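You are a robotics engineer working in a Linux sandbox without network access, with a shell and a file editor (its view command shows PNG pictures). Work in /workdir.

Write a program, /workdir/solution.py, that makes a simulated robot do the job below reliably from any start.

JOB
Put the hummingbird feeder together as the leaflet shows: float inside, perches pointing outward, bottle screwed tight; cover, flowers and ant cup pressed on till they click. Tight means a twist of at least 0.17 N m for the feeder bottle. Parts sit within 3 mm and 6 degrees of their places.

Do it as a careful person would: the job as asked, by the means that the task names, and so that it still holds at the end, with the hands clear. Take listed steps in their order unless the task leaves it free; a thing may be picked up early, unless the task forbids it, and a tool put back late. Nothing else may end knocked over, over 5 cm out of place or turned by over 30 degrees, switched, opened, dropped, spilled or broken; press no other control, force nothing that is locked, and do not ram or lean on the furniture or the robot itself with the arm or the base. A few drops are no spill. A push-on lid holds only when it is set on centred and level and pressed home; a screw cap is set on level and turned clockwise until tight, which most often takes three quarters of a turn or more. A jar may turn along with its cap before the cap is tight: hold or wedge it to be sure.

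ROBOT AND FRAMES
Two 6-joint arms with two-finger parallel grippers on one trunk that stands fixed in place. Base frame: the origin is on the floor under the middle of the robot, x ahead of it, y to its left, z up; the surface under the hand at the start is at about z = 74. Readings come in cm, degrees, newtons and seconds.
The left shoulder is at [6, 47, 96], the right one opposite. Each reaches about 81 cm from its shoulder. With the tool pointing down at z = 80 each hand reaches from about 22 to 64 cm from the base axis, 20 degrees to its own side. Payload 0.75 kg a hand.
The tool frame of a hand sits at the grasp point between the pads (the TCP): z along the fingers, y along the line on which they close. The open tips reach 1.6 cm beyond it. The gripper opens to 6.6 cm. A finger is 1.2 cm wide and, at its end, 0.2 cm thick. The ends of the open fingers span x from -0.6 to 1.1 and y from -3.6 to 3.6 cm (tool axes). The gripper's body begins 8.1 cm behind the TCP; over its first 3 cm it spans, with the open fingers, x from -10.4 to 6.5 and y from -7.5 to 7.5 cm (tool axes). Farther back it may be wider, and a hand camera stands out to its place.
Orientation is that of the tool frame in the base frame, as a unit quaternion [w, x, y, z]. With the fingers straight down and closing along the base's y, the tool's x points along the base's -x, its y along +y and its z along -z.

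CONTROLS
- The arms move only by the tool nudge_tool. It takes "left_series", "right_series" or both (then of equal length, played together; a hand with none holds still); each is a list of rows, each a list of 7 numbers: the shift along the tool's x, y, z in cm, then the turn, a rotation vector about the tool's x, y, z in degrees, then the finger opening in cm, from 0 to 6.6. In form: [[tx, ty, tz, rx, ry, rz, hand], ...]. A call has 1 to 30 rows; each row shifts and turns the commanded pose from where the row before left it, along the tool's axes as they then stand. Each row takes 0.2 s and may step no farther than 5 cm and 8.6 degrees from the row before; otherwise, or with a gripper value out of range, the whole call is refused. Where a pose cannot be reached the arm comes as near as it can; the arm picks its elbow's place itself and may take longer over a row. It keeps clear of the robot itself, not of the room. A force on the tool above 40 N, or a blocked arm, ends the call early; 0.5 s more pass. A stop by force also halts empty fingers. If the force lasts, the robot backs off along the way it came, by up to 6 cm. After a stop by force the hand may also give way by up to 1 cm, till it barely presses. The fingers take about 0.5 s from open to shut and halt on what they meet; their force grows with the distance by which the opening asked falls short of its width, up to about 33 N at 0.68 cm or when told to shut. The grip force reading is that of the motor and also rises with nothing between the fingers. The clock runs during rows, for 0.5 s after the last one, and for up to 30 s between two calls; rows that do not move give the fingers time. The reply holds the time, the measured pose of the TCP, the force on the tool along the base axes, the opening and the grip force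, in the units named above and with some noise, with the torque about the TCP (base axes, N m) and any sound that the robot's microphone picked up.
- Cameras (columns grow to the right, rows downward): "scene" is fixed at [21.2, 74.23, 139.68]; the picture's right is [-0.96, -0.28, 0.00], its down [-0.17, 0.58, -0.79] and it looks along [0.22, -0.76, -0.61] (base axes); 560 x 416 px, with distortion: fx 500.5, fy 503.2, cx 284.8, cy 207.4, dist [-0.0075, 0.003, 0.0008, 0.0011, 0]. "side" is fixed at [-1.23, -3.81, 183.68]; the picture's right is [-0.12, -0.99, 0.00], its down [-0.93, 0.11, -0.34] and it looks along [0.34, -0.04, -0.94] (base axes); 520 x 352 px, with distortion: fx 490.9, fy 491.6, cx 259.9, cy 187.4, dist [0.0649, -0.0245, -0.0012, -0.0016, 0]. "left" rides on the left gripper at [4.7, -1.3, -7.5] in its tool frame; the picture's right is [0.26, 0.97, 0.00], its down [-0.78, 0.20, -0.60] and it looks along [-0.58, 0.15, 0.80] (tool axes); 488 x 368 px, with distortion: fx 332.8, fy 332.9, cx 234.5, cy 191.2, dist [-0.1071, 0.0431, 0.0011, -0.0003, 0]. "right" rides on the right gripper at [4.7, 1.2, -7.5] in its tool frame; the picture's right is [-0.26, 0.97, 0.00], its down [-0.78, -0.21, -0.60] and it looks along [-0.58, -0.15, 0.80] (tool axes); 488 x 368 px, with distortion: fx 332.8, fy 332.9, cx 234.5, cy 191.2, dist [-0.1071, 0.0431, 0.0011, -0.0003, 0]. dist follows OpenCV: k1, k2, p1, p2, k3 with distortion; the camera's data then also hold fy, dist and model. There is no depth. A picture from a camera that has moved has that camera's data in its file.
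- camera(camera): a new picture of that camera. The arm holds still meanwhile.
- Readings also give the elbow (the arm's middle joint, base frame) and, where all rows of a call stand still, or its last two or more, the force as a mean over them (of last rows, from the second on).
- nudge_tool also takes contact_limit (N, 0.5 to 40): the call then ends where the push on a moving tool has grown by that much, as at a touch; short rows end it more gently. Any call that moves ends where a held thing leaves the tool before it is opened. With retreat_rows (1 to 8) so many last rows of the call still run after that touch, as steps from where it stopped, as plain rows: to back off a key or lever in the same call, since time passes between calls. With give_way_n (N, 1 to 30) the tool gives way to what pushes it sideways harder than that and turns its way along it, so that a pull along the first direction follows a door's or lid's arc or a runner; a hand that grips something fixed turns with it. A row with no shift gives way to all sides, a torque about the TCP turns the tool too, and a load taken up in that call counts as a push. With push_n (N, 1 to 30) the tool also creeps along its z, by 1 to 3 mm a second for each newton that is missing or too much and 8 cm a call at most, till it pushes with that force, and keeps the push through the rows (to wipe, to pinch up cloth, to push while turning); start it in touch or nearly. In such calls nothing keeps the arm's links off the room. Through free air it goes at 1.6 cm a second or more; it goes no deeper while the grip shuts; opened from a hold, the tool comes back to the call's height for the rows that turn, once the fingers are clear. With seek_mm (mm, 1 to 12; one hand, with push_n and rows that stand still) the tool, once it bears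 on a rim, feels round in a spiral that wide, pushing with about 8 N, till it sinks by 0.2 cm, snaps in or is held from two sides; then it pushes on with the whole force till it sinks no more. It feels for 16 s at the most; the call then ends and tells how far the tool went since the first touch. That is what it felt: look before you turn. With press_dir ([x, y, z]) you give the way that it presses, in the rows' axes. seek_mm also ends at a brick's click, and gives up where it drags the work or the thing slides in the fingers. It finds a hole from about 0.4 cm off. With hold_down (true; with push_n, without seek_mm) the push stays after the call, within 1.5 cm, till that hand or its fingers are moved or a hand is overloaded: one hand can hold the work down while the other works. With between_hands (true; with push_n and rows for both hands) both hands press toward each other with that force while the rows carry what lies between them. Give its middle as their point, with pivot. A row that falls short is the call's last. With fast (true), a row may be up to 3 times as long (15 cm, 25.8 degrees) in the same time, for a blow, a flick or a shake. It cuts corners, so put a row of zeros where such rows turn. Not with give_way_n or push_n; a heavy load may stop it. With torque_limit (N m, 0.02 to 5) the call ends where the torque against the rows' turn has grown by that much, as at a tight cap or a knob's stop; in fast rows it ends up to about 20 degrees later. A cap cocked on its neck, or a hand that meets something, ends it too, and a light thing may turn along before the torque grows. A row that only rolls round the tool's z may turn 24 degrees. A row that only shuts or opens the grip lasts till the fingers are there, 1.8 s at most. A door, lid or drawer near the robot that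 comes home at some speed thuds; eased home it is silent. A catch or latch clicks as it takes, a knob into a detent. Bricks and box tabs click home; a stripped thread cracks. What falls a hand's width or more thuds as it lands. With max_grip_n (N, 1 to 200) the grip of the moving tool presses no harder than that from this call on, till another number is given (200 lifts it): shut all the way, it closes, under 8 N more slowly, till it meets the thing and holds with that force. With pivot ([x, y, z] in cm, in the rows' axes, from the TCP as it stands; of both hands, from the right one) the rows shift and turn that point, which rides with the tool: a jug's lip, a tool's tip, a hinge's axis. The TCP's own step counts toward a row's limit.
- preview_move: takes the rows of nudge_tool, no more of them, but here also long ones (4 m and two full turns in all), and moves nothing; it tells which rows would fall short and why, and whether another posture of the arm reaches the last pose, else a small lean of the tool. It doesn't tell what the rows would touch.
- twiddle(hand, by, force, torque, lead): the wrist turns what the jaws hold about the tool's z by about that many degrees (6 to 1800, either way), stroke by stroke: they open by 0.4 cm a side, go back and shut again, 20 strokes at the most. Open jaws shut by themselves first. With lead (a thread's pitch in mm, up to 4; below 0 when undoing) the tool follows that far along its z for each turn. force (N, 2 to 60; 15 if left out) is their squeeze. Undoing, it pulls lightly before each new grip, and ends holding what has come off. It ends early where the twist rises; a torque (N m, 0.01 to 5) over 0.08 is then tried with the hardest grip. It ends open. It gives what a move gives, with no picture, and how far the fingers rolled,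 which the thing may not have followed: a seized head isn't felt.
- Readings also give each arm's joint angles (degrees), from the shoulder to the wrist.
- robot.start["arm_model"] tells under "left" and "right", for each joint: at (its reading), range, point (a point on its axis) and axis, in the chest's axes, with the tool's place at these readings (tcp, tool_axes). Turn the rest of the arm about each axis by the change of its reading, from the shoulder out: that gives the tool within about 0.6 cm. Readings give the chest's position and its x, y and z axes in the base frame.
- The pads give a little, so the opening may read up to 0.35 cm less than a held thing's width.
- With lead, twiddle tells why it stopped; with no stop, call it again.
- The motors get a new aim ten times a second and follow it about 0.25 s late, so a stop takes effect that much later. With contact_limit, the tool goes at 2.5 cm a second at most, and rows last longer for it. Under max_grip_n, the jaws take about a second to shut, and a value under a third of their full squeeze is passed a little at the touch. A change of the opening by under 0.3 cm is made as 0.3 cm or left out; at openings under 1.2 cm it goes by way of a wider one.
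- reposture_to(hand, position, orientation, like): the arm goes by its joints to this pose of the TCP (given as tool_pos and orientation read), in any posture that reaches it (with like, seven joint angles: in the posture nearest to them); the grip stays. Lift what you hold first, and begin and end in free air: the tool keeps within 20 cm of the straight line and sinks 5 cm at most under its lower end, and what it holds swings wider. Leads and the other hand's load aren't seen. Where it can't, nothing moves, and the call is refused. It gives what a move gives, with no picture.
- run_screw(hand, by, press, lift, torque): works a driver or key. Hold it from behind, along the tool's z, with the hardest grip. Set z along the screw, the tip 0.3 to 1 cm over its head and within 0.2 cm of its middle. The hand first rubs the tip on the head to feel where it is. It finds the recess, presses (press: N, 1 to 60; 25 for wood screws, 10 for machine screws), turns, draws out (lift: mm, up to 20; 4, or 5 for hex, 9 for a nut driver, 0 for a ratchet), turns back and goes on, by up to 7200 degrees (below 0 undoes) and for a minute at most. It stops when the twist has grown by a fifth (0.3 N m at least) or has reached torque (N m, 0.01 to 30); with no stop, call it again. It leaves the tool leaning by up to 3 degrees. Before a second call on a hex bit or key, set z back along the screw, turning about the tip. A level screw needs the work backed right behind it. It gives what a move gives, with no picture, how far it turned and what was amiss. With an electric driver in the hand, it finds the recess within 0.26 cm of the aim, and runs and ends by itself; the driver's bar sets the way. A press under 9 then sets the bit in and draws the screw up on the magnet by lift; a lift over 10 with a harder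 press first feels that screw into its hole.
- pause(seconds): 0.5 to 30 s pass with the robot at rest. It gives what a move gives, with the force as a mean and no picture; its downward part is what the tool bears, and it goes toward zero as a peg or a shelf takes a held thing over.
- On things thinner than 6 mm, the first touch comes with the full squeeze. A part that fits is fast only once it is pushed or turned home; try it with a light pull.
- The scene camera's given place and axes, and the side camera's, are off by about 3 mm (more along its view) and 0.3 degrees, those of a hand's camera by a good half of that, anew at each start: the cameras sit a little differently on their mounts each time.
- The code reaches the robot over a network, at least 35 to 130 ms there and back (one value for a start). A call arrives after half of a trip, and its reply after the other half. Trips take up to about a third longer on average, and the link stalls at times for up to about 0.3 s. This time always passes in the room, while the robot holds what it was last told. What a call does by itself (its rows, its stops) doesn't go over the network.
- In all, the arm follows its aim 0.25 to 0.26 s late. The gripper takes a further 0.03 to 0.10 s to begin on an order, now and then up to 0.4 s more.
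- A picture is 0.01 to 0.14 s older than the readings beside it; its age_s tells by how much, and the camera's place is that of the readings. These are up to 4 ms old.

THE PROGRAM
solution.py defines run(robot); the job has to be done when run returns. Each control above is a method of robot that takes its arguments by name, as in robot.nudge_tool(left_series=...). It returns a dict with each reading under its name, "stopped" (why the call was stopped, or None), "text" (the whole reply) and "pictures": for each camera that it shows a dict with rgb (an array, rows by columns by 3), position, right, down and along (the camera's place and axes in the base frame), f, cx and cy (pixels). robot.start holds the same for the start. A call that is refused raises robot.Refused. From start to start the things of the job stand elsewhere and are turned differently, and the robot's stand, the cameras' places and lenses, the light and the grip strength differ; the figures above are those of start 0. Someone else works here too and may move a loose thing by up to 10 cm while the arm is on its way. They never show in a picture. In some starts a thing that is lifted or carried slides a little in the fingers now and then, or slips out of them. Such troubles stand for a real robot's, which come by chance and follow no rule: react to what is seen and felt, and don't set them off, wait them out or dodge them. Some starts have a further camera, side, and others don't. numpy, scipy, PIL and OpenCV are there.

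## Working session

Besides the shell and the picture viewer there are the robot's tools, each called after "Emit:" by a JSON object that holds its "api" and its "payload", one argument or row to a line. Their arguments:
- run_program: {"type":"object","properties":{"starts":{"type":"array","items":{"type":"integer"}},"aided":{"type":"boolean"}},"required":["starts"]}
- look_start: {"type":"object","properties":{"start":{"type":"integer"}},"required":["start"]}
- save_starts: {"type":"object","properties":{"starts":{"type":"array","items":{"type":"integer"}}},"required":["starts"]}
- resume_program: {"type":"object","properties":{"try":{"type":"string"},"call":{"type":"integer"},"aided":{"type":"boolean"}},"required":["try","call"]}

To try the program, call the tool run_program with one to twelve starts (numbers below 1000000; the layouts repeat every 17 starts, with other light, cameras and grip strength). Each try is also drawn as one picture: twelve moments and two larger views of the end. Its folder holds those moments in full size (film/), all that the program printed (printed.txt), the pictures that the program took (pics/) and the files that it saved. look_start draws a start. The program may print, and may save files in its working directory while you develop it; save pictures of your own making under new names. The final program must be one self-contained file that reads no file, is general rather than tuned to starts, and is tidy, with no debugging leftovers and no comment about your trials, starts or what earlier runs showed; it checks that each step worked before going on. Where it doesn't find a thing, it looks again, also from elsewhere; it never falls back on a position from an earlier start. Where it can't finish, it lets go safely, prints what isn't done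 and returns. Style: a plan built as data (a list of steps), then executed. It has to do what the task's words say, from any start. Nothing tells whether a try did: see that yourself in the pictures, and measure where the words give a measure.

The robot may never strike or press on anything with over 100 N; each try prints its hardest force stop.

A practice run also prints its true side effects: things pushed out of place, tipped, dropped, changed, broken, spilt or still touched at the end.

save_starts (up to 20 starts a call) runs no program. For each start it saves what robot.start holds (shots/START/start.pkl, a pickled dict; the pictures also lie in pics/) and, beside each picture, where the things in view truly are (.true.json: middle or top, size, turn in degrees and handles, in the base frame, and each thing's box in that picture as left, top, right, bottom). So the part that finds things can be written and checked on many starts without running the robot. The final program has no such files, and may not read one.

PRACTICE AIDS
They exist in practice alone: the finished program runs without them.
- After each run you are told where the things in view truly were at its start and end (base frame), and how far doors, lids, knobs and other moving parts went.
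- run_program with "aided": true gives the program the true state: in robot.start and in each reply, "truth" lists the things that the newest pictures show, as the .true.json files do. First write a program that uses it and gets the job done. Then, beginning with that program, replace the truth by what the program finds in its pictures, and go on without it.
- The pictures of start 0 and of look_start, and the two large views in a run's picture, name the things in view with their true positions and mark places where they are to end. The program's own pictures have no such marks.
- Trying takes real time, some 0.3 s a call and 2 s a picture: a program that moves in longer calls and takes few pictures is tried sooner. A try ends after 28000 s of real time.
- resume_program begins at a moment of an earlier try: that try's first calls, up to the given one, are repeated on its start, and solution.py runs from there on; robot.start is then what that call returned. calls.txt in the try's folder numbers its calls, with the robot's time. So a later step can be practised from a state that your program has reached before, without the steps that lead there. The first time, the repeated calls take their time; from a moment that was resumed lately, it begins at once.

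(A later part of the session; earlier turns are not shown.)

```bash
cd /workdir && ls -R runs/002_start0 | head -40; cut -c1-330 runs/002_start0/printed.txt | grep -v '^right_\|^chest' | head -90; cat runs/002_start0/calls.txt
```

```text
runs/002_start0:
calls.txt
film
film.png
pics
printed.txt
solution.py

runs/002_start0/film:
00_0s.png
01_0s.png
02_0s.png
03_5s.png
04_5s.png
05_5s.png
06_5s.png
07_5s.png
08_5s.png
09_7s.png
10_7s.png
11_7s.png

runs/002_start0/pics:
000_left.json
000_left.png
000_right.json
000_right.png
000_scene.json
000_scene.png
000_side.json
000_side.png
004_left.json
004_left.png
009_left.json
009_left.png
/workdir/runs/002_start0 ['.link', 'solution.py', 'printed.txt', 'pics'] 2 3.13.15 (main, Aug  5 2026, 12:25:43) [GCC 15.3.0]
['Refused', 'start']
dict_keys(['stopped', 'text', 'clock', 'left_tool_pos', 'left_orientation', 'left_force', 'left_ft_torque', 'left_finger_gap', 'left_grasp_force', 'left_joint angles', 'left_elbow', 'right_tool_pos', 'right_orientation', 'right_force', 'right_ft_torque', 'right_finger_gap', 'right_grasp_force', 'right_joint angles', 'right_elbow
----- zero 1.02 [] ['left_mean force', 'right_mean force', "left joints allow a turn about the tool's z of"]
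clock: 1.0
left_tool_pos: [28.41, 4.89, 107.19]
left_orientation: [-0.003, 0.003, 1.0, 0.008]
left_force: [1.2, -1.7, 1.5]
left_mean force: [-0.89, 1.73, -0.91]
left_ft_torque: [0.05, 0.03, 0.0]
left_finger_gap: 6.59
left_grasp_force: 0.0
left_joint angles: [62.0, 26.9, 0.0, 49.3, 0.0, 104.7, 61.7]
left_elbow: [14.89, 30.31, 120.1]
left joints allow a turn about the tool's z of: [230.0, -110.0]
----- down6 1.44 [] ["left joints allow a turn about the tool's z of"]
clock: 2.2
left_tool_pos: [28.51, 4.84, 100.47]
left_orientation: [-0.006, 0.002, 1.0, 0.014]
left_force: [3.3, -4.4, 0.7]
left_ft_torque: [0.03, 0.11, 0.0]
left_finger_gap: 6.59
left_grasp_force: 0.0
left_joint angles: [61.9, 25.8, 0.0, 64.1, -0.1, 91.9, 61.7]
left_elbow: [14.68, 30.72, 120.42]
left joints allow a turn about the tool's z of: [230.0, -110.0]
----- zero 1.28 [] ['left_mean force', 'right_mean force', "left joints allow a turn about the tool's z of"]
clock: 3.5
left_tool_pos: [28.51, 4.84, 100.49]
left_orientation: [-0.006, 0.002, 1.0, 0.013]
left_force: [2.5, -4.6, -0.3]
left_mean force: [2.18, -4.11, 0.93]
left_ft_torque: [0.05, 0.06, 0.0]
left_finger_gap: 6.59
left_grasp_force: 0.0
left_joint angles: [61.9, 25.7, 0.0, 64.2, -0.1, 91.7, 61.7]
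left_elbow: [14.71, 30.81, 120.39]
left joints allow a turn about the tool's z of: [230.0, -110.0]
----- cam 1.07 ['left'] ['taken']
taken
[{'name': 'feeder base', 'centre': [45.8, -6.9, 75.3], 'size': [16.8, 16.8, 2.6], 'yaw': -83.0, 'tilt': 0, 'foot_top_z': [74.0, 76.6]}, {'name': 'feeder float', 'centre': [41.9, 9.2, 74.9], 'size': [4.2, 4.0, 1.8], 'yaw': 128.0, 'tilt': 0, 'foot_top_z': [74.0, 75.8]}, {'name': 'feeder perch', 'centre': [31.2, -39.0, 74.5], 'size
----- prev 0.55 [] ['left hand would fall short']
left hand would fall short: row 2, 3 (row 2: the arm is stretched; short by 0.0 cm and 54.0 degrees; no clear posture reaches the last pose from here)
{'stopped': None, 'left hand would fall short': 'row 2, 3 (row 2: the arm is stretched; short by 0.0 cm and 54.0 degrees; no clear posture reaches the last pose from here)', 'truth': [{'name': 'feeder base', 'centre': [45.8, -6.9, 75.3], 'size': [16.8, 16.8, 2.6], 'yaw': -83.0, 'tilt': 0, 'foot_top_z': [74.0, 76.6]}, {'name': 'f
----- pause 1.75 [] ['left_mean force', 'right_mean force']
clock: 5.4
left_tool_pos: [28.5, 4.85, 100.5]
left_orientation: [-0.006, 0.002, 1.0, 0.013]
left_force: [2.2, -3.2, 1.0]
left_mean force: [2.08, -3.84, 0.65]
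left_ft_torque: [0.04, 0.05, 0.01]
left_finger_gap: 6.59
left_grasp_force: 0.0
left_joint angles: [61.9, 25.7, 0.0, 64.3, -0.1, 91.7, 61.7]
left_elbow: [14.6, 30.82, 120.5]
----- shut 1.96 [] ['left_mean force', 'right_mean force', "left joints allow a turn about the tool's z of"]
clock: 7.1
left_tool_pos: [28.51, 4.87, 100.53]
left_orientation: [-0.006, 0.002, 1.0, 0.013]
left_force: [1.2, -2.5, 0.6]
left_mean force: [1.56, -2.64, 0.28]
left_ft_torque: [0.02, -0.02, 0.01]
left_finger_gap: 0.0
left_grasp_force: 25.6
left_joint angles: [61.9, 25.6, 0.0, 64.3, -0.1, 91.7, 61.7]
left_elbow: [14.6, 30.82, 120.5]
left joints allow a turn about the tool's z of: [230.0, -110.0]
----- cam 0.98 ['left'] ['taken']
taken
matmul 0.059919118881225586
1 1.0 s nudge_tool
2 2.2 s nudge_tool
3 3.5 s nudge_tool
4 3.6 s camera
5 3.8 s preview_move
6 5.4 s pause
7 7.1 s nudge_tool
8 7.2 s camera
```

```bash
cd /workdir
cat > lib.py <<'E'
import numpy as np, pickle, time, cv2
from scipy.spatial.transform import Rotation as Rot
def rv(v): return Rot.from_rotvec(np.radians(v)).as_matrix()
def vr(R): return np.degrees(Rot.from_matrix(R).as_rotvec())
def Rz(a): return rv([0,0,a])
def Ry(a): return rv([0,a,0])
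def Rx(a): return rv([a,0,0])
def T_(R,p):
    T=np.eye(4); T[:3,:3]=R; T[:3,3]=p; return T
DOWN=np.diag([-1.,1,-1])
SG={'left':-1,'right':1}
def fk(h,q):
    s=SG[h]; q=np.asarray(q,float)
    R=Rz(s*q[0])@Ry(q[1]); p=np.array([6,-47*s,96.])+R@[6,0,30]
    R=R@Ry(q[3]); p=p+R@[0,0,30]
    R=R@Rz(s*q[4])@Ry(q[5])@Rz(s*q[6]); return T_(R,p+R@[0,0,20])
def ik(h,T):
    s=SG[h]; w=T[:3,3]-20*T[:3,2]-[6,-47*s,96]
    psi=np.degrees(np.arctan2(w[1],w[0])); r=np.hypot(w[0],w[1]); d=np.linalg.norm(w); a=np.hypot(6,30)
    if d>a+30: return None
    q2=np.degrees(np.arctan2(r,w[2])-np.arccos((a*a+d*d-900)/(2*a*d))-np.arctan2(6,30))
    q4=180-np.degrees(np.arccos((a*a+900-d*d)/(60*a)))+np.degrees(np.arctan2(6,30))
    M=(Rz(psi)@Ry(q2+q4)).T@T[:3,:3]
    e=Rot.from_matrix(M).as_euler('ZYZ',degrees=True)
    return np.array([s*psi,q2,0,q4,s*e[0],e[1],s*e[2]])
def pose(r,h):
    w,x,y,z=r[h+'_orientation']; return T_(Rot.from_quat([x,y,z,w]).as_matrix(),r[h+'_tool_pos'])
def campose(p): 
    R=np.array([p['right'],p['down'],p['along']]).T; u,_,v=np.linalg.svd(R); return T_(u@v,p['position'])
class Bot:
    def __init__(s,robot):
        s.r=robot; s.last=robot.start; s.log=[]
        s.cmd={h:pose(s.last,h) for h in SG}; s.gap={h:s.last[h+'_finger_gap'] for h in SG}
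    def rec(s,kind,r,**k):
        s.log.append(dict(kind=kind,r={a:b for a,b in r.items() if a!='text'},cmd={h:s.cmd[h].copy() for h in SG},**k))
    def rows(s,h,T,step=3.5,ang=8,gap=None):
        A=s.cmd[h]; g=s.gap[h] if gap is None else gap
        v=vr(A[:3,:3].T@T[:3,:3]); d=T[:3,3]-A[:3,3]
        n=max(1,int(np.ceil(max(np.linalg.norm(d)/step,np.linalg.norm(v)/ang))))
        return [list((A[:3,:3]@rv(v*i/n)).T@d/n)+list(v/n)+[g] for i in range(n)]
    def play(s,h,rows,**k):
        for i in range(0,len(rows),30):
            part=[[float(x) for x in r] for r in rows[i:i+30]]
            r=s.r.nudge_tool(**{h+'_series':part},**k); s.last=r
            for w in part: s.cmd[h]=s.cmd[h]@T_(rv(w[3:6]),w[:3]); s.gap[h]=w[6]
            if r['stopped']:
                print('STOP',r['stopped']); s.cmd[h]=pose(r,h); s.rec('nudge',r,h=h,rows=part,k=k); return r
            s.rec('nudge',r,h=h,rows=part,k=k)
        return r
    def go(s,h,T,step=3.5,ang=8,gap=None,**k): return s.play(h,s.rows(h,T,step,ang,gap),**k)
    def pic(s,c,tag=''):
        r=s.r.camera(camera=c); s.rec('pic',r,cam=c,tag=tag,read={a:b for a,b in s.last.items() if a not in('text','pictures','truth')}); return r['pictures'][c]
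    def save(s): pickle.dump(s.log,open('log.pkl','wb'))
def tool(p,yaw=0,pitch=0,roll=0): return T_(Rz(yaw)@Ry(pitch)@Rx(roll)@DOWN,p)
E
python3 - <<'E'
import sys; sys.path.insert(0,'/workdir')
from lib import *
np.set_printoptions(precision=3,suppress=True)
for n in (0,5,9):
  s=pickle.load(open(f'/workdir/shots/{n}/start.pkl','rb'))
  for h in SG:
    q=s['arm_model'][h]['at']; T=fk(h,q); P=pose(s,h)
    print(h,T[:3,3]-P[:3,3],vr(T[:3,:3].T@P[:3,:3]),ik(h,P)-q)
    C=np.linalg.inv(P)@campose(s['pictures'][h]); print(C[:3].round(4).tolist())
E
```

```text
left [ 0.025 -0.029 -0.02 ] [ 0.037 -0.132 -0.062] [ 0.051 -0.192  0.     0.277 -0.101 -0.179  0.088]
[[0.2562, -0.776, -0.5763, 4.7151], [0.9666, 0.205, 0.1536, -1.2527], [-0.0011, -0.5964, 0.8027, -7.5793]]
right [ 0.022  0.018 -0.014] [ 0.039 -0.068  0.053] [ 0.017 -0.088  0.     0.089 -0.06  -0.051  0.073]
[[-0.2555, -0.7756, -0.5773, 4.7344], [0.9668, -0.2055, -0.1517, 1.2441], [-0.001, -0.5969, 0.8023, -7.6069]]
left [ 0.036 -0.01  -0.033] [-0.004 -0.009 -0.013] [ 0.022 -0.077  0.     0.034 -0.008  0.038  0.036]
[[0.2539, -0.7751, -0.5786, 4.681], [0.9672, 0.2045, 0.1503, -1.2228], [0.0018, -0.5978, 0.8017, -7.5477]]
right [-0.006  0.028 -0.043] [-0.059 -0.113  0.07 ] [-0.002 -0.138  0.     0.139 -0.056 -0.115  0.071]
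[[-0.2584, -0.7752, -0.5765, 4.6857], [0.966, -0.206, -0.1561, 1.2573], [0.0022, -0.5972, 0.8021, -7.5983]]
left [ 0.037 -0.006 -0.023] [-0.017 -0.087 -0.031] [ 0.036 -0.123  0.     0.105 -0.046 -0.058  0.072]
[[0.2574, -0.7766, -0.5751, 4.7284], [0.9663, 0.2062, 0.154, -1.2839], [-0.001, -0.5953, 0.8035, -7.5616]]
right [ 0.021  0.047 -0.056] [ 0.047 -0.111 -0.008] [ 0.036 -0.187  0.     0.23  -0.119 -0.065  0.01 ]
[[-0.2558, -0.777, -0.5752, 4.7157], [0.9667, -0.2063, -0.1511, 1.2568], [-0.0012, -0.5947, 0.804, -7.6134]]
```

```bash
cd /workdir && cat > solution.py <<'E'
import sys; sys.path.insert(0,'/workdir')
from lib import *
CAM={'left':T_(np.array([[0.256,-0.776,-0.5765],[0.9666,0.205,0.1525],[0,-0.5965,0.8026]]),[4.7,-1.25,-7.57]),
     'right':T_(np.array([[-0.256,-0.776,-0.5765],[0.9666,-0.205,-0.1525],[0,-0.5965,0.8026]]),[4.7,1.25,-7.57])}
def view(h,P,yaw,pitch,D,roll=0):
    T=tool([0,0,0],yaw,pitch,roll); C=T@CAM[h]
    T[:3,3]=np.array(P)-C[:3,3]-C[:3,2]*D; return T
def ok(h,T):
    q=ik(h,T)
    return q is not None and -100<q[1]<68 and 20<q[3]<175 and abs(q[4])<170 and -100<q[5]<124 and abs(q[6])<170
def run(robot):
    b=Bot(robot)
    def shot(h,P,yaw,pitch,D,tag,roll=0):
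        T=view(h,P,yaw,pitch,D,roll)
        if not ok(h,T): print('skip',tag,yaw,pitch); return
        b.go(h,T); b.pic(h,tag); print(tag,yaw,pitch,(pose(b.last,h)[:3,3]-T[:3,3]).round(2),vr(pose(b.last,h)[:3,:3]@T[:3,:3].T).round(1))
    def up(h,z=92):
        T=b.cmd[h].copy(); T[2,3]=z; b.go(h,T)
    L,R='left','right'
    b.go(L,tool([30,25,100]))
    for P,tag in (([31.2,-39,75],'perchA'),):
        for yaw,pitch in ((0,0),(-55,0),(-101,0),(-101,-25),(-11,-25),(40,0),(79,0),(79,25),(130,0)):
            shot(R,P,yaw,pitch,14.5,tag)
    up(R)
    for yaw,pitch in ((0,0),(-50,0),(0,-20),(0,20)): shot(R,[56.1,-32.6,76],yaw,pitch,17 if pitch>=0 else 20,'cup')
    up(R,100)
    for yaw,pitch in ((0,0),(40,0),(0,-20)): shot(R,[54.4,-22.3,85],yaw,pitch,17,'bottletop')
    b.go(R,tool([40,-25,95]))
    shot(R,[54.4,-22.3,80],0,-30,24,'bottle')
    up(R,95)
    for yaw,pitch,D in ((45,0,22),(0,0,22),(90,0,22),(45,-20,22),(45,-20,17),(45,15,25)): shot(R,[45.8,-6.9,75.5],yaw,pitch,D,'base')
    up(R,100); b.go(R,tool([35,-35,100]))
    for yaw,pitch in ((0,0),(-45,0),(-45,-25),(-45,25)): shot(L,[41.9,9.2,75],yaw,pitch,15,'float')
    up(L,88)
    for yaw,pitch in ((0,0),(-45,0),(-45,-30),(-45,25)): shot(L,[33.2,12.2,75.5],yaw,pitch,15,'flower')
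    up(L,88)
    for yaw,pitch,D in ((0,0,20),(-45,0,17),(-45,-30,20),(-45,25,22),(50,0,20)): shot(L,[41.9,23.2,75.5],yaw,pitch,D,'cover')
    up(L,100)
    for P in ([70,15,92],[70,0,92],[66,15,84],[66,3,84]): shot(L,P,-10,-20,24,'leaf')
    b.pic('scene'); b.pic('side')
    b.save()
E
```

```text
(no output)
```

Emit:
{"api": "run_program", "payload": {
  "starts": [0]
}}

```text
start 0: the program ran to its end; ended at 99 s after 88 calls; force stops 0; side effects: hum perch block was pushed out of place; picture: runs/003_start0/film.png
truly, at the start (base frame, cm): feeder base middle [45.8, -6.9, 75.3], turned -83.0 degrees; feeder float middle [41.9, 9.2, 74.9], turned 128.0 degrees; feeder perch middle [31.2, -39.0, 74.5], turned -101.0 degrees; feeder perch middle [37.9, -20.2, 74.5], turned 6.0 degrees; feeder perch middle [50.9, -55.8, 74.5], turned -142.0 degrees; feeder perch middle [32.6, -3.4, 74.5], turned 55.0 degrees; feeder cover middle [41.9, 23.2, 75.5], turned 104.0 degrees; feeder flower middle [48.9, 35.3, 75.2], turned 138.0 degrees; feeder flower middle [59.0, 25.7, 75.2], turned 126.0 degrees; feeder flower middle [30.3, 4.8, 75.2], turned 102.0 degrees; feeder flower middle [33.2, 12.2, 75.2], turned -74.0 degrees; feeder bottle middle [54.4, -22.3, 80.3], turned -103.0 degrees; ant cup middle [56.1, -32.6, 75.9], turned 24.0 degrees; perch block middle [38.5, -33.0, 74.9], turned -90.0 degrees; bottle block middle [54.4, -22.3, 74.9], turned -103.0 degrees; flower block middle [53.5, 19.0, 74.8], turned -90.0 degrees
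truly, at the end (base frame, cm): feeder base middle [45.8, -6.9, 75.3], turned -83.0 degrees; feeder float middle [41.9, 9.2, 74.9], turned 128.0 degrees; feeder perch middle [27.9, -41.4, 74.5], turned -50.0 degrees; feeder perch middle [37.9, -20.2, 74.5], turned 6.0 degrees; feeder perch middle [50.9, -55.8, 74.5], turned -142.0 degrees; feeder perch middle [32.6, -3.4, 74.5], turned 55.0 degrees; feeder cover middle [41.9, 23.2, 75.5], turned 104.0 degrees; feeder flower middle [48.9, 35.3, 75.2], turned 138.0 degrees; feeder flower middle [59.0, 25.7, 75.2], turned 126.0 degrees; feeder flower middle [30.3, 4.8, 75.2], turned 102.0 degrees; feeder flower middle [32.0, 14.7, 74.8], turned -109.0 degrees; feeder bottle middle [56.4, -21.0, 80.4], turned -94.0 degrees; ant cup middle [56.1, -32.6, 75.9], turned 24.0 degrees; flower block middle [53.5, 19.0, 74.8], turned -90.0 degrees; perch block middle [27.4, -31.7, 74.9], turned -54.0 degrees; feeder leaflet middle [71.1, -5.8, 87.3], turned -92.0 degrees
perchA 0 0 [0.62 0.05 0.38] [ 0.2 -0.6 -0.1]
perchA -55 0 [-0.03 -0.24  0.1 ] [ 0.2 -0.4 -0. ]
perchA -101 0 [-0.16  0.13  0.14] [ 0.1 -0.2  0.6]
perchA -101 -25 [ 0.15 -0.01  0.26] [ 0.4 -0.7 -0.4]
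perchA -11 -25 [0.92 0.39 0.39] [ 0.9 -1.8 -1.9]
perchA 40 0 [0.05 0.04 0.12] [ 0.4 -0.5 -0.1]
perchA 79 0 [0.01 0.16 0.11] [ 0.2 -0.3 -0. ]
perchA 79 25 [ 0.14 -0.02  0.14] [ 0.4 -0.4 -0.1]
perchA 130 0 [-0.01  0.14  0.2 ] [ 0.1 -0.4  0.1]
cup 0 0 [ 0.01 -0.12  0.18] [-0.1  0.   0.1]
cup -50 0 [-0.15 -0.2   0.32] [-0.1  0.   0.2]
cup 0 -20 [ 0.07  0.09 -0.55] [-0.1  0.7 -0.6]
cup 0 20 [0.12 0.05 0.24] [-0.2 -0.1  0. ]
bottletop 0 0 [-0.33  0.09 -2.07] [-1.3  1.6  0.5]
bottletop 40 0 [-0.11 -0.04 -1.63] [-0.6  0.7  0.1]
bottletop 0 -20 [-0.06 -0.22 -1.67] [-0.7  0.5 -0. ]
bottle 0 -30 [ 0.17 -0.08 -0.43] [ 0.4 -0.4 -0.6]
base 45 0 [ 0.06 -0.22 -0.88] [-0.4 -0.6 -0.2]
base 0 0 [ 0.15 -0.29 -1.07] [-0.3 -0.5  0.2]
base 90 0 [-0.12 -0.11 -1.85] [-0.8  0.5 -0.3]
base 45 -20 [ 0.18 -0.22 -1.49] [-0.9  0.6 -0.1]
base 45 -20 [-0.   -0.31 -0.69] [-0.4 -0.2  0.2]
base 45 15 [ 0.14 -0.37 -1.02] [-0.2 -0.7 -0.1]
float 0 0 [-0.49  0.14  0.24] [0.  0.2 0. ]
float -45 0 [-0.3   0.13 -0.86] [0.5 1.  0.1]
float -45 -25 [-0.15  0.21 -0.69] [0.6 0.9 0.3]
float -45 25 [-0.2  -0.01 -0.03] [-0.4 -0.  -0.3]
flower 0 0 [-0.11  0.27 -0.58] [ 0.6  0.9 -0.1]
flower -45 0 [-0.24  0.05 -0.38] [ 0.3  0.7 -0. ]
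flower -45 -30 [ 0.16 -0.02  0.21] [4.4 4.3 0.3]
flower -45 25 [ 0.24 -0.36  0.32] [ 3.6  3.7 -0.2]
cover 0 0 [ 0.56 -0.64  0.1 ] [ 4.2  5.2 -0.3]
cover -45 0 [ 0.44 -0.89  0.87] [ 3.5  4.3 -0.2]
cover -45 -30 [ 0.23 -0.59  0.94] [ 3.9  4.9 -1.1]
cover -45 25 [ 0.88 -0.93  0.49] [3.2 4.3 0.1]
cover 50 0 [ 0.42 -0.51 -0.74] [ 4.4  5.3 -0.1]
leaf -10 -20 [-2.64 -1.26 -1.2 ] [ 2.4  8.5 13.4]
skip leaf -10 -20
leaf -10 -20 [-3.67 -1.81 -2.07] [ 3.9  9.7 13.4]
skip leaf -10 -20
```

View /workdir/runs/003_start0/film.png

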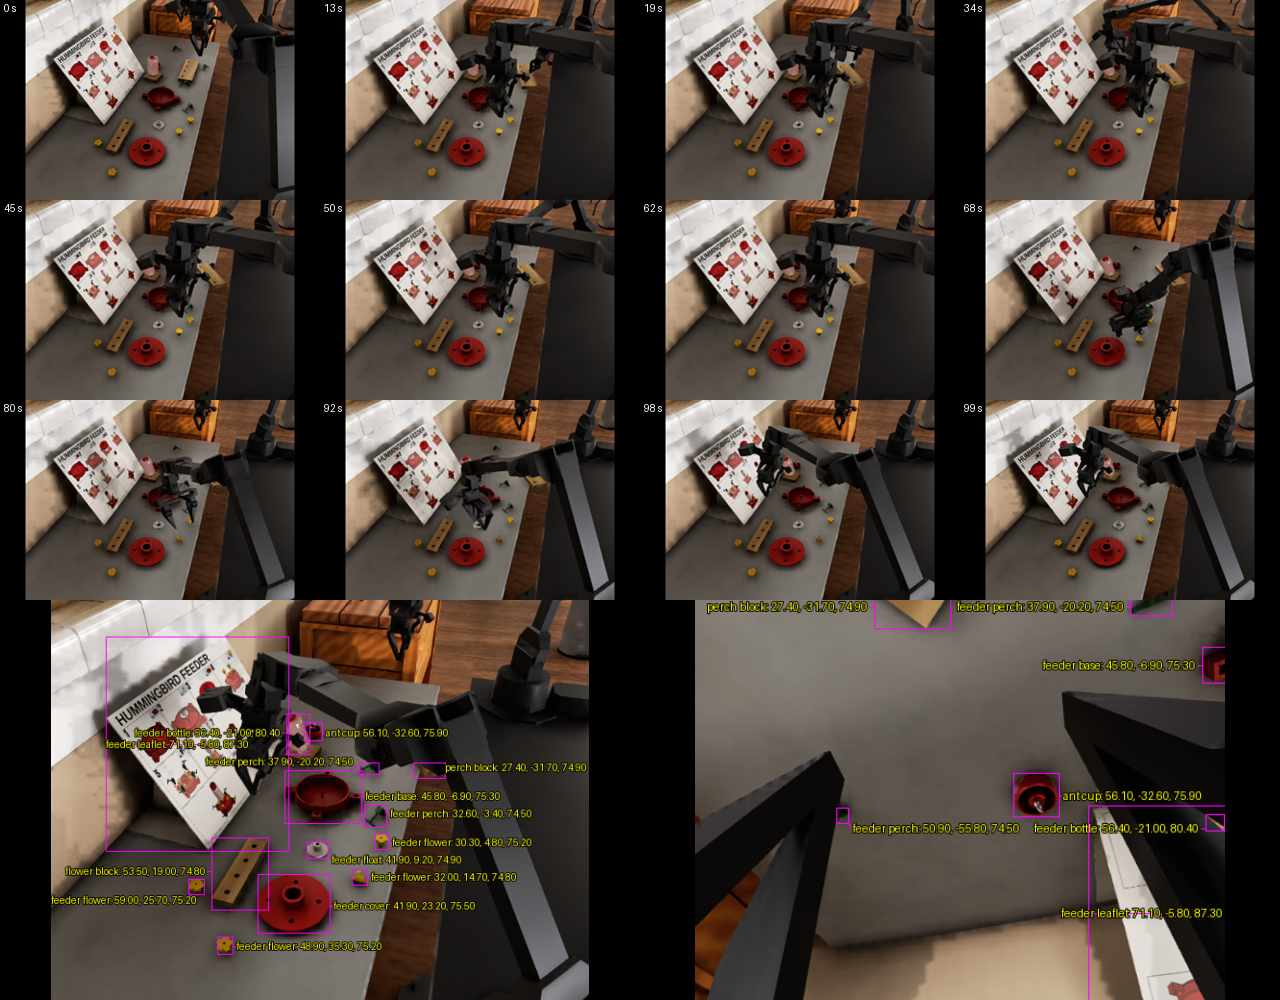

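```bash
cd /workdir && cat > mont.py <<'E'
import numpy as np, cv2, pickle
def pics(run):
    L=pickle.load(open(f'/workdir/runs/{run}/log.pkl','rb'))
    return [dict(e['r']['pictures'][e['cam']],tag=e['tag'],cam=e['cam'],read=e['read'],truth=e['r'].get('truth')) for e in L if e['kind']=='pic']
def mont(ims,path,cols=4,labels=None,gain=1.0):
    h=max(i.shape[0] for i in ims); w=max(i.shape[1] for i in ims); rows=(len(ims)+cols-1)//cols
    M=np.zeros((rows*h,cols*w,3),np.uint8)
    for k,i in enumerate(ims):
        i=np.ascontiguousarray(np.clip(255*(i/255.)**(1/gain),0,255).astype(np.uint8))
        if i.ndim==2: i=np.dstack([i]*3)
        if labels: cv2.putText(i,str(labels[k]),(3,14),0,0.5,(0,255,255),1)
        M[k//cols*h:k//cols*h+i.shape[0],k%cols*w:k%cols*w+i.shape[1]]=i
    cv2.imwrite(path,M[:,:,::-1])
E
python3 - <<'E'
from mont import *
P=pics('003_start0')
print([(i,p['tag']) for i,p in enumerate(P)])
def c(p,r=100,k=2): 
    return cv2.resize(p['rgb'][191-r:191+r,234-r:234+r],None,fx=k,fy=k,interpolation=cv2.INTER_CUBIC)
I=[0,1,2,3,4,9,10,11,12,13,14,15]
mont([c(P[i]) for i in I],'view/a.png',4,[f'{i}' for i in I],1.4)
E
```

```text
[(0, 'perchA'), (1, 'perchA'), (2, 'perchA'), (3, 'perchA'), (4, 'perchA'), (5, 'perchA'), (6, 'perchA'), (7, 'perchA'), (8, 'perchA'), (9, 'cup'), (10, 'cup'), (11, 'cup'), (12, 'cup'), (13, 'bottletop'), (14, 'bottletop'), (15, 'bottletop'), (16, 'bottle'), (17, 'base'), (18, 'base'), (19, 'base'), (20, 'base'), (21, 'base'), (22, 'base'), (23, 'float'), (24, 'float'), (25, 'float'), (26, 'float'), (27, 'flower'), (28, 'flower'), (29, 'flower'), (30, 'flower'), (31, 'cover'), (32, 'cover'), (33, 'cover'), (34, 'cover'), (35, 'cover'), (36, 'leaf'), (37, 'leaf'), (38, ''), (39, '')]
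```

View /workdir/view/a.png

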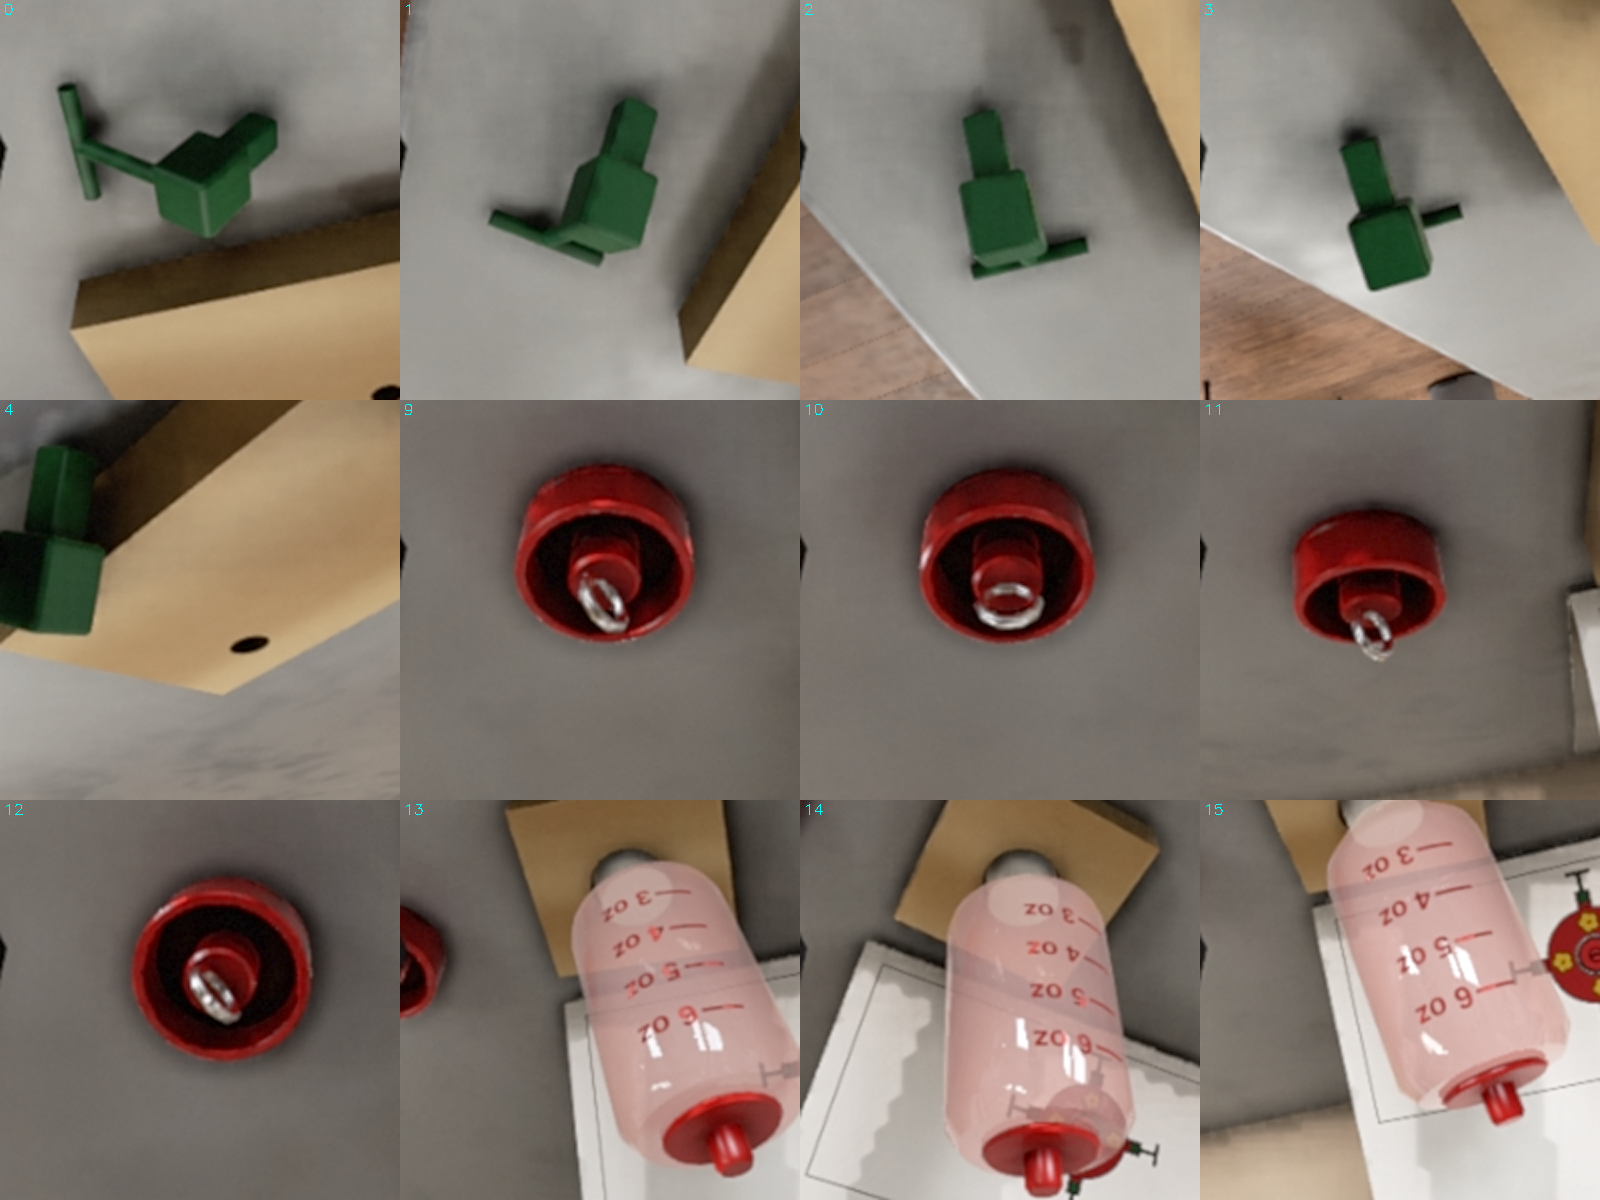

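```bash
cd /workdir && python3 - <<'E'
from mont import *
P=pics('003_start0')
def c(p,r=100,k=2): 
    return cv2.resize(p['rgb'][191-r:191+r,234-r:234+r],None,fx=k,fy=k,interpolation=cv2.INTER_CUBIC)
I=[23,25,26,27,28,29,30,33]
mont([c(P[i],80,2.2) for i in I],'view/a.png',4,[f'{i}' for i in I],1.3)
I=[17,20,21,32,33,36]
mont([P[i]['rgb'] for i in I],'view/b.png',3,[f'{i}' for i in I],1.5)
E
```

```text
(no output)
```

View /workdir/view/a.png

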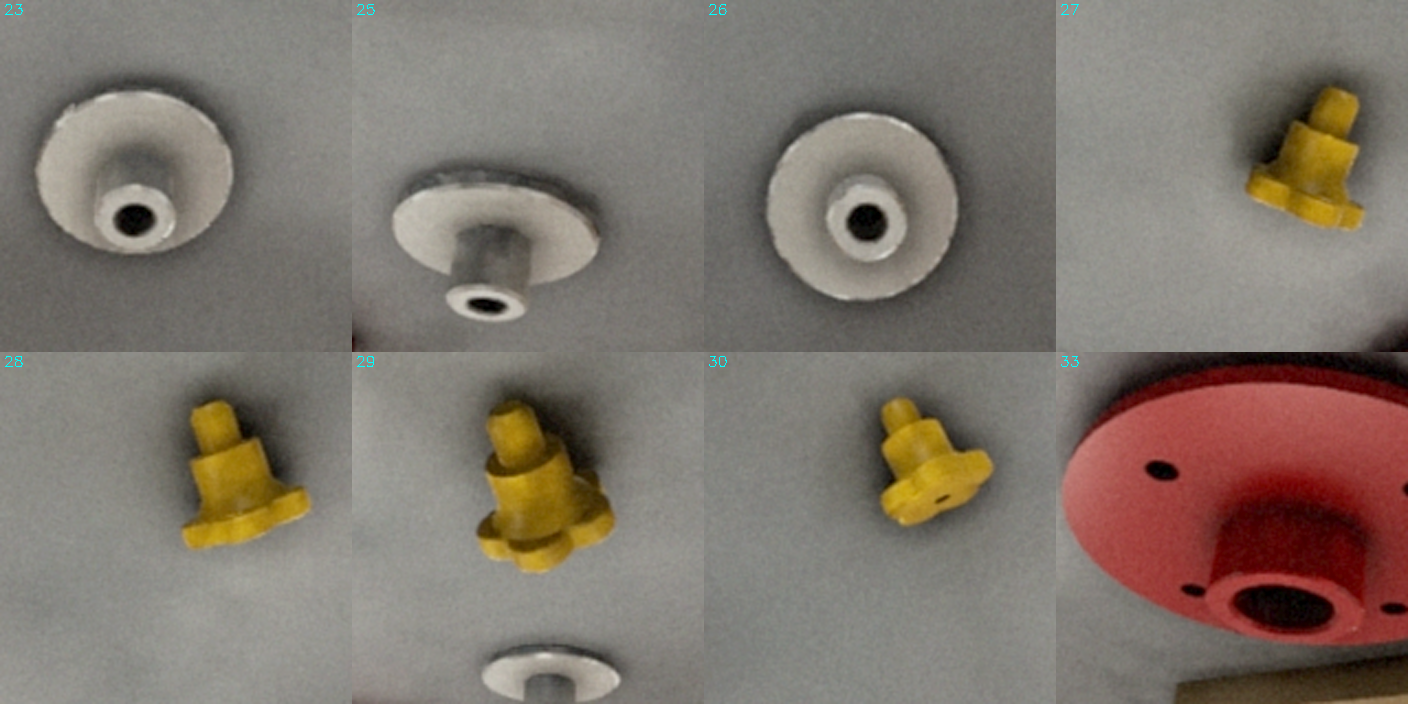

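View /workdir/view/b.png

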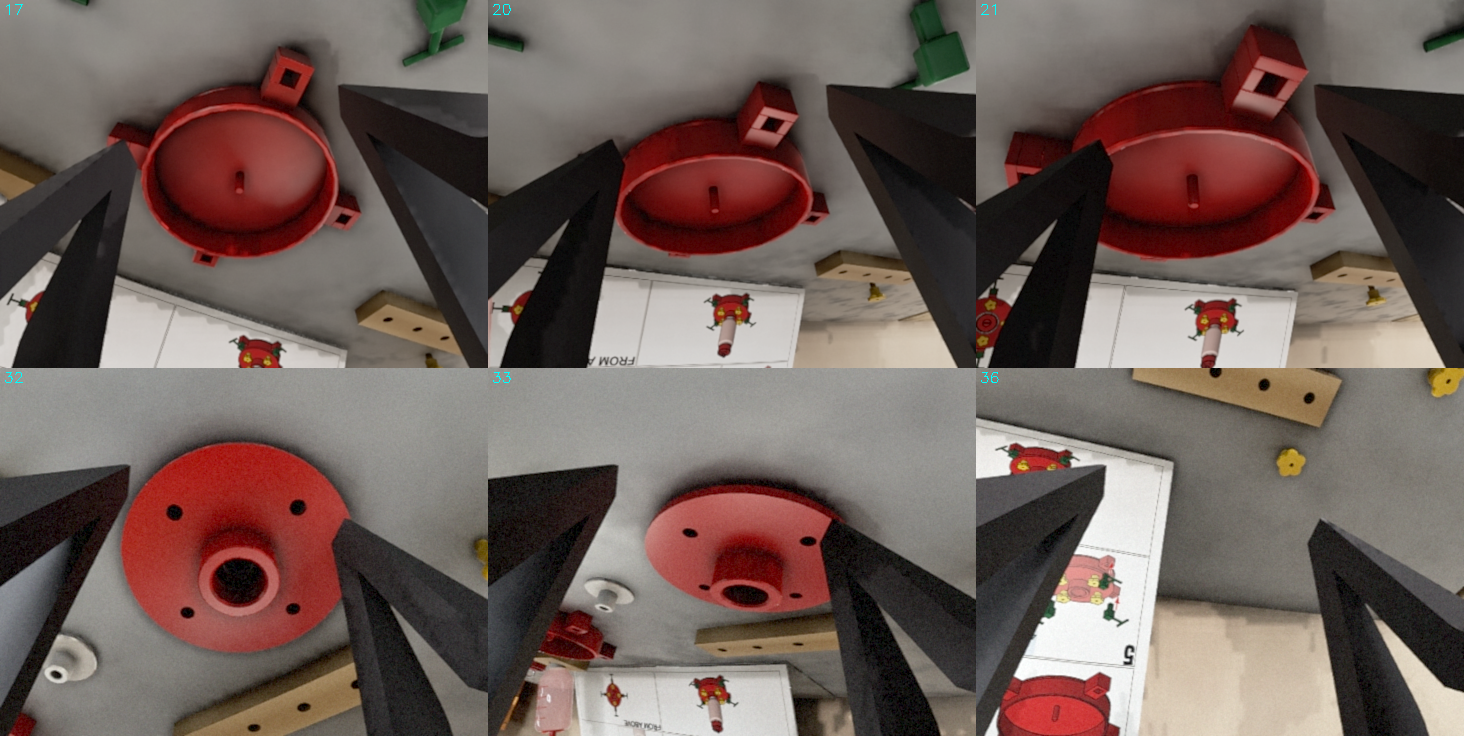

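```bash
cd /workdir && python3 - <<'E'
from lib import *
np.set_printoptions(precision=2,suppress=True,linewidth=200)
L=pickle.load(open('runs/003_start0/log.pkl','rb'))
base=set(pickle.load(open('shots/0/start.pkl','rb')))
for i,e in enumerate(L):
    if e['kind']=='nudge':
        r=e['r']; h=e['h']
        ex={k:v for k,v in r.items() if k not in base and 'allow' not in k}
        if ex or i>60: print(i,h,r['clock'],len(e['rows']),np.array(r[h+'_joint angles']),np.array(r[h+'_force']),ex)
print(L[1]['r'].keys())
E
python3 - <<'E'
from mont import *
P=pics('003_start0')
a=P[15]['rgb'][110:250,270:410]; b=P[16]['rgb']
mont([cv2.resize(a,None,fx=4,fy=4,interpolation=cv2.INTER_CUBIC),cv2.resize(b,None,fx=1.5,fy=1.5,interpolation=cv2.INTER_CUBIC)],'view/a.png',2)
E
```

```text
28 right 35.8 5 [ 16.3  54.6   0.   18.2   6.8 127.1  19. ] [-2.1 -0.2 -0.9] {'right hand out of reach, approached as far as the arm can': 'row 5 (row 5: joint 5 at its end (1 is at the shoulder); short by 1.0 cm and 0.0 degrees)'}
61 left 71.8 3 [ 47.4  61.1   0.   31.1   1.3 114.5   2.5] [ 1.  -0.8 -1.1] {}
62 left 73.9 7 [ 56.8  29.9   0.  101.    0.5  50.1  56.2] [ 1.9 -1.8 -1.4] {}
64 left 75.8 6 [ 54.1  26.5   0.  107.    0.5  47.3   8.6] [ 1.4 -2.2 -2. ] {}
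66 left 77.4 4 [ 56.9  20.6   0.  129.9 -38.8   8.   49.7] [ 1.6 -1.6 -1.8] {'left hand out of reach, approached as far as the arm can': "row 4 (row 4: the arm can't take that pose from this posture; short by 0.6 cm and 6.0 degrees)"}
68 left 79.7 7 [52.  47.2  0.  68.9  3.6 93.9  6. ] [-0.7  2.4 -0.2] {}
70 left 80.9 2 [ 51.9  44.5   0.   63.6   3.6 103.6   6.3] [ 0.7 -0.2 -1.3] {}
71 left 82.9 7 [ 41.4  23.4   0.  101.8   0.4  61.6  40.9] [ 2.4 -1.9 -0.9] {}
73 left 84.9 6 [ 34.9  23.2   0.  105.8  -0.4  56.5 -10.1] [-0.1  0.1  0.6] {}
75 left 86.7 4 [ 29.4   9.1   0.  141.1  45.9  10.1 -60.5] [ 1.6 -1.2 -1. ] {}
77 left 89.0 7 [37.5 37.4  0.  73.1 -3.2 99.7 -7.3] [-1.9  2.7 -0.4] {}
79 left 92.4 13 [42.5 33.5  0.  85.9  0.5 67.5 92.1] [ 2.3 -3.2 -0.8] {}
81 left 94.2 5 [42.5 28.   0.  63.8  0.3 95.1 92.2] [ 0.7  0.4 -0.2] {}
82 left 96.6 8 [ 37.5  54.9   0.   15.9  -9.  101.5  38.2] [-1.9  2.4 -0.4] {'left hand out of reach, approached as far as the arm can': 'row 7 (row 7: the arm is stretched; short by 1.9 cm and 6.0 degrees)'}
84 left 98.1 3 [41.4 40.3  0.  60.4 -9.7 74.5 46.4] [ 4.1 -3.5  0. ] {}
dict_keys(['stopped', 'clock', 'left_tool_pos', 'left_orientation', 'left_force', 'left_ft_torque', 'left_finger_gap', 'left_grasp_force', 'left_joint angles', 'left_elbow', 'right_tool_pos', 'right_orientation', 'right_force', 'right_ft_torque', 'right_finger_gap', 'right_grasp_force', 'right_joint angles', 'right_elbow', "right joints allow a turn about the tool's z of", 'chest position', 'chest axes', 'pictures'])
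```

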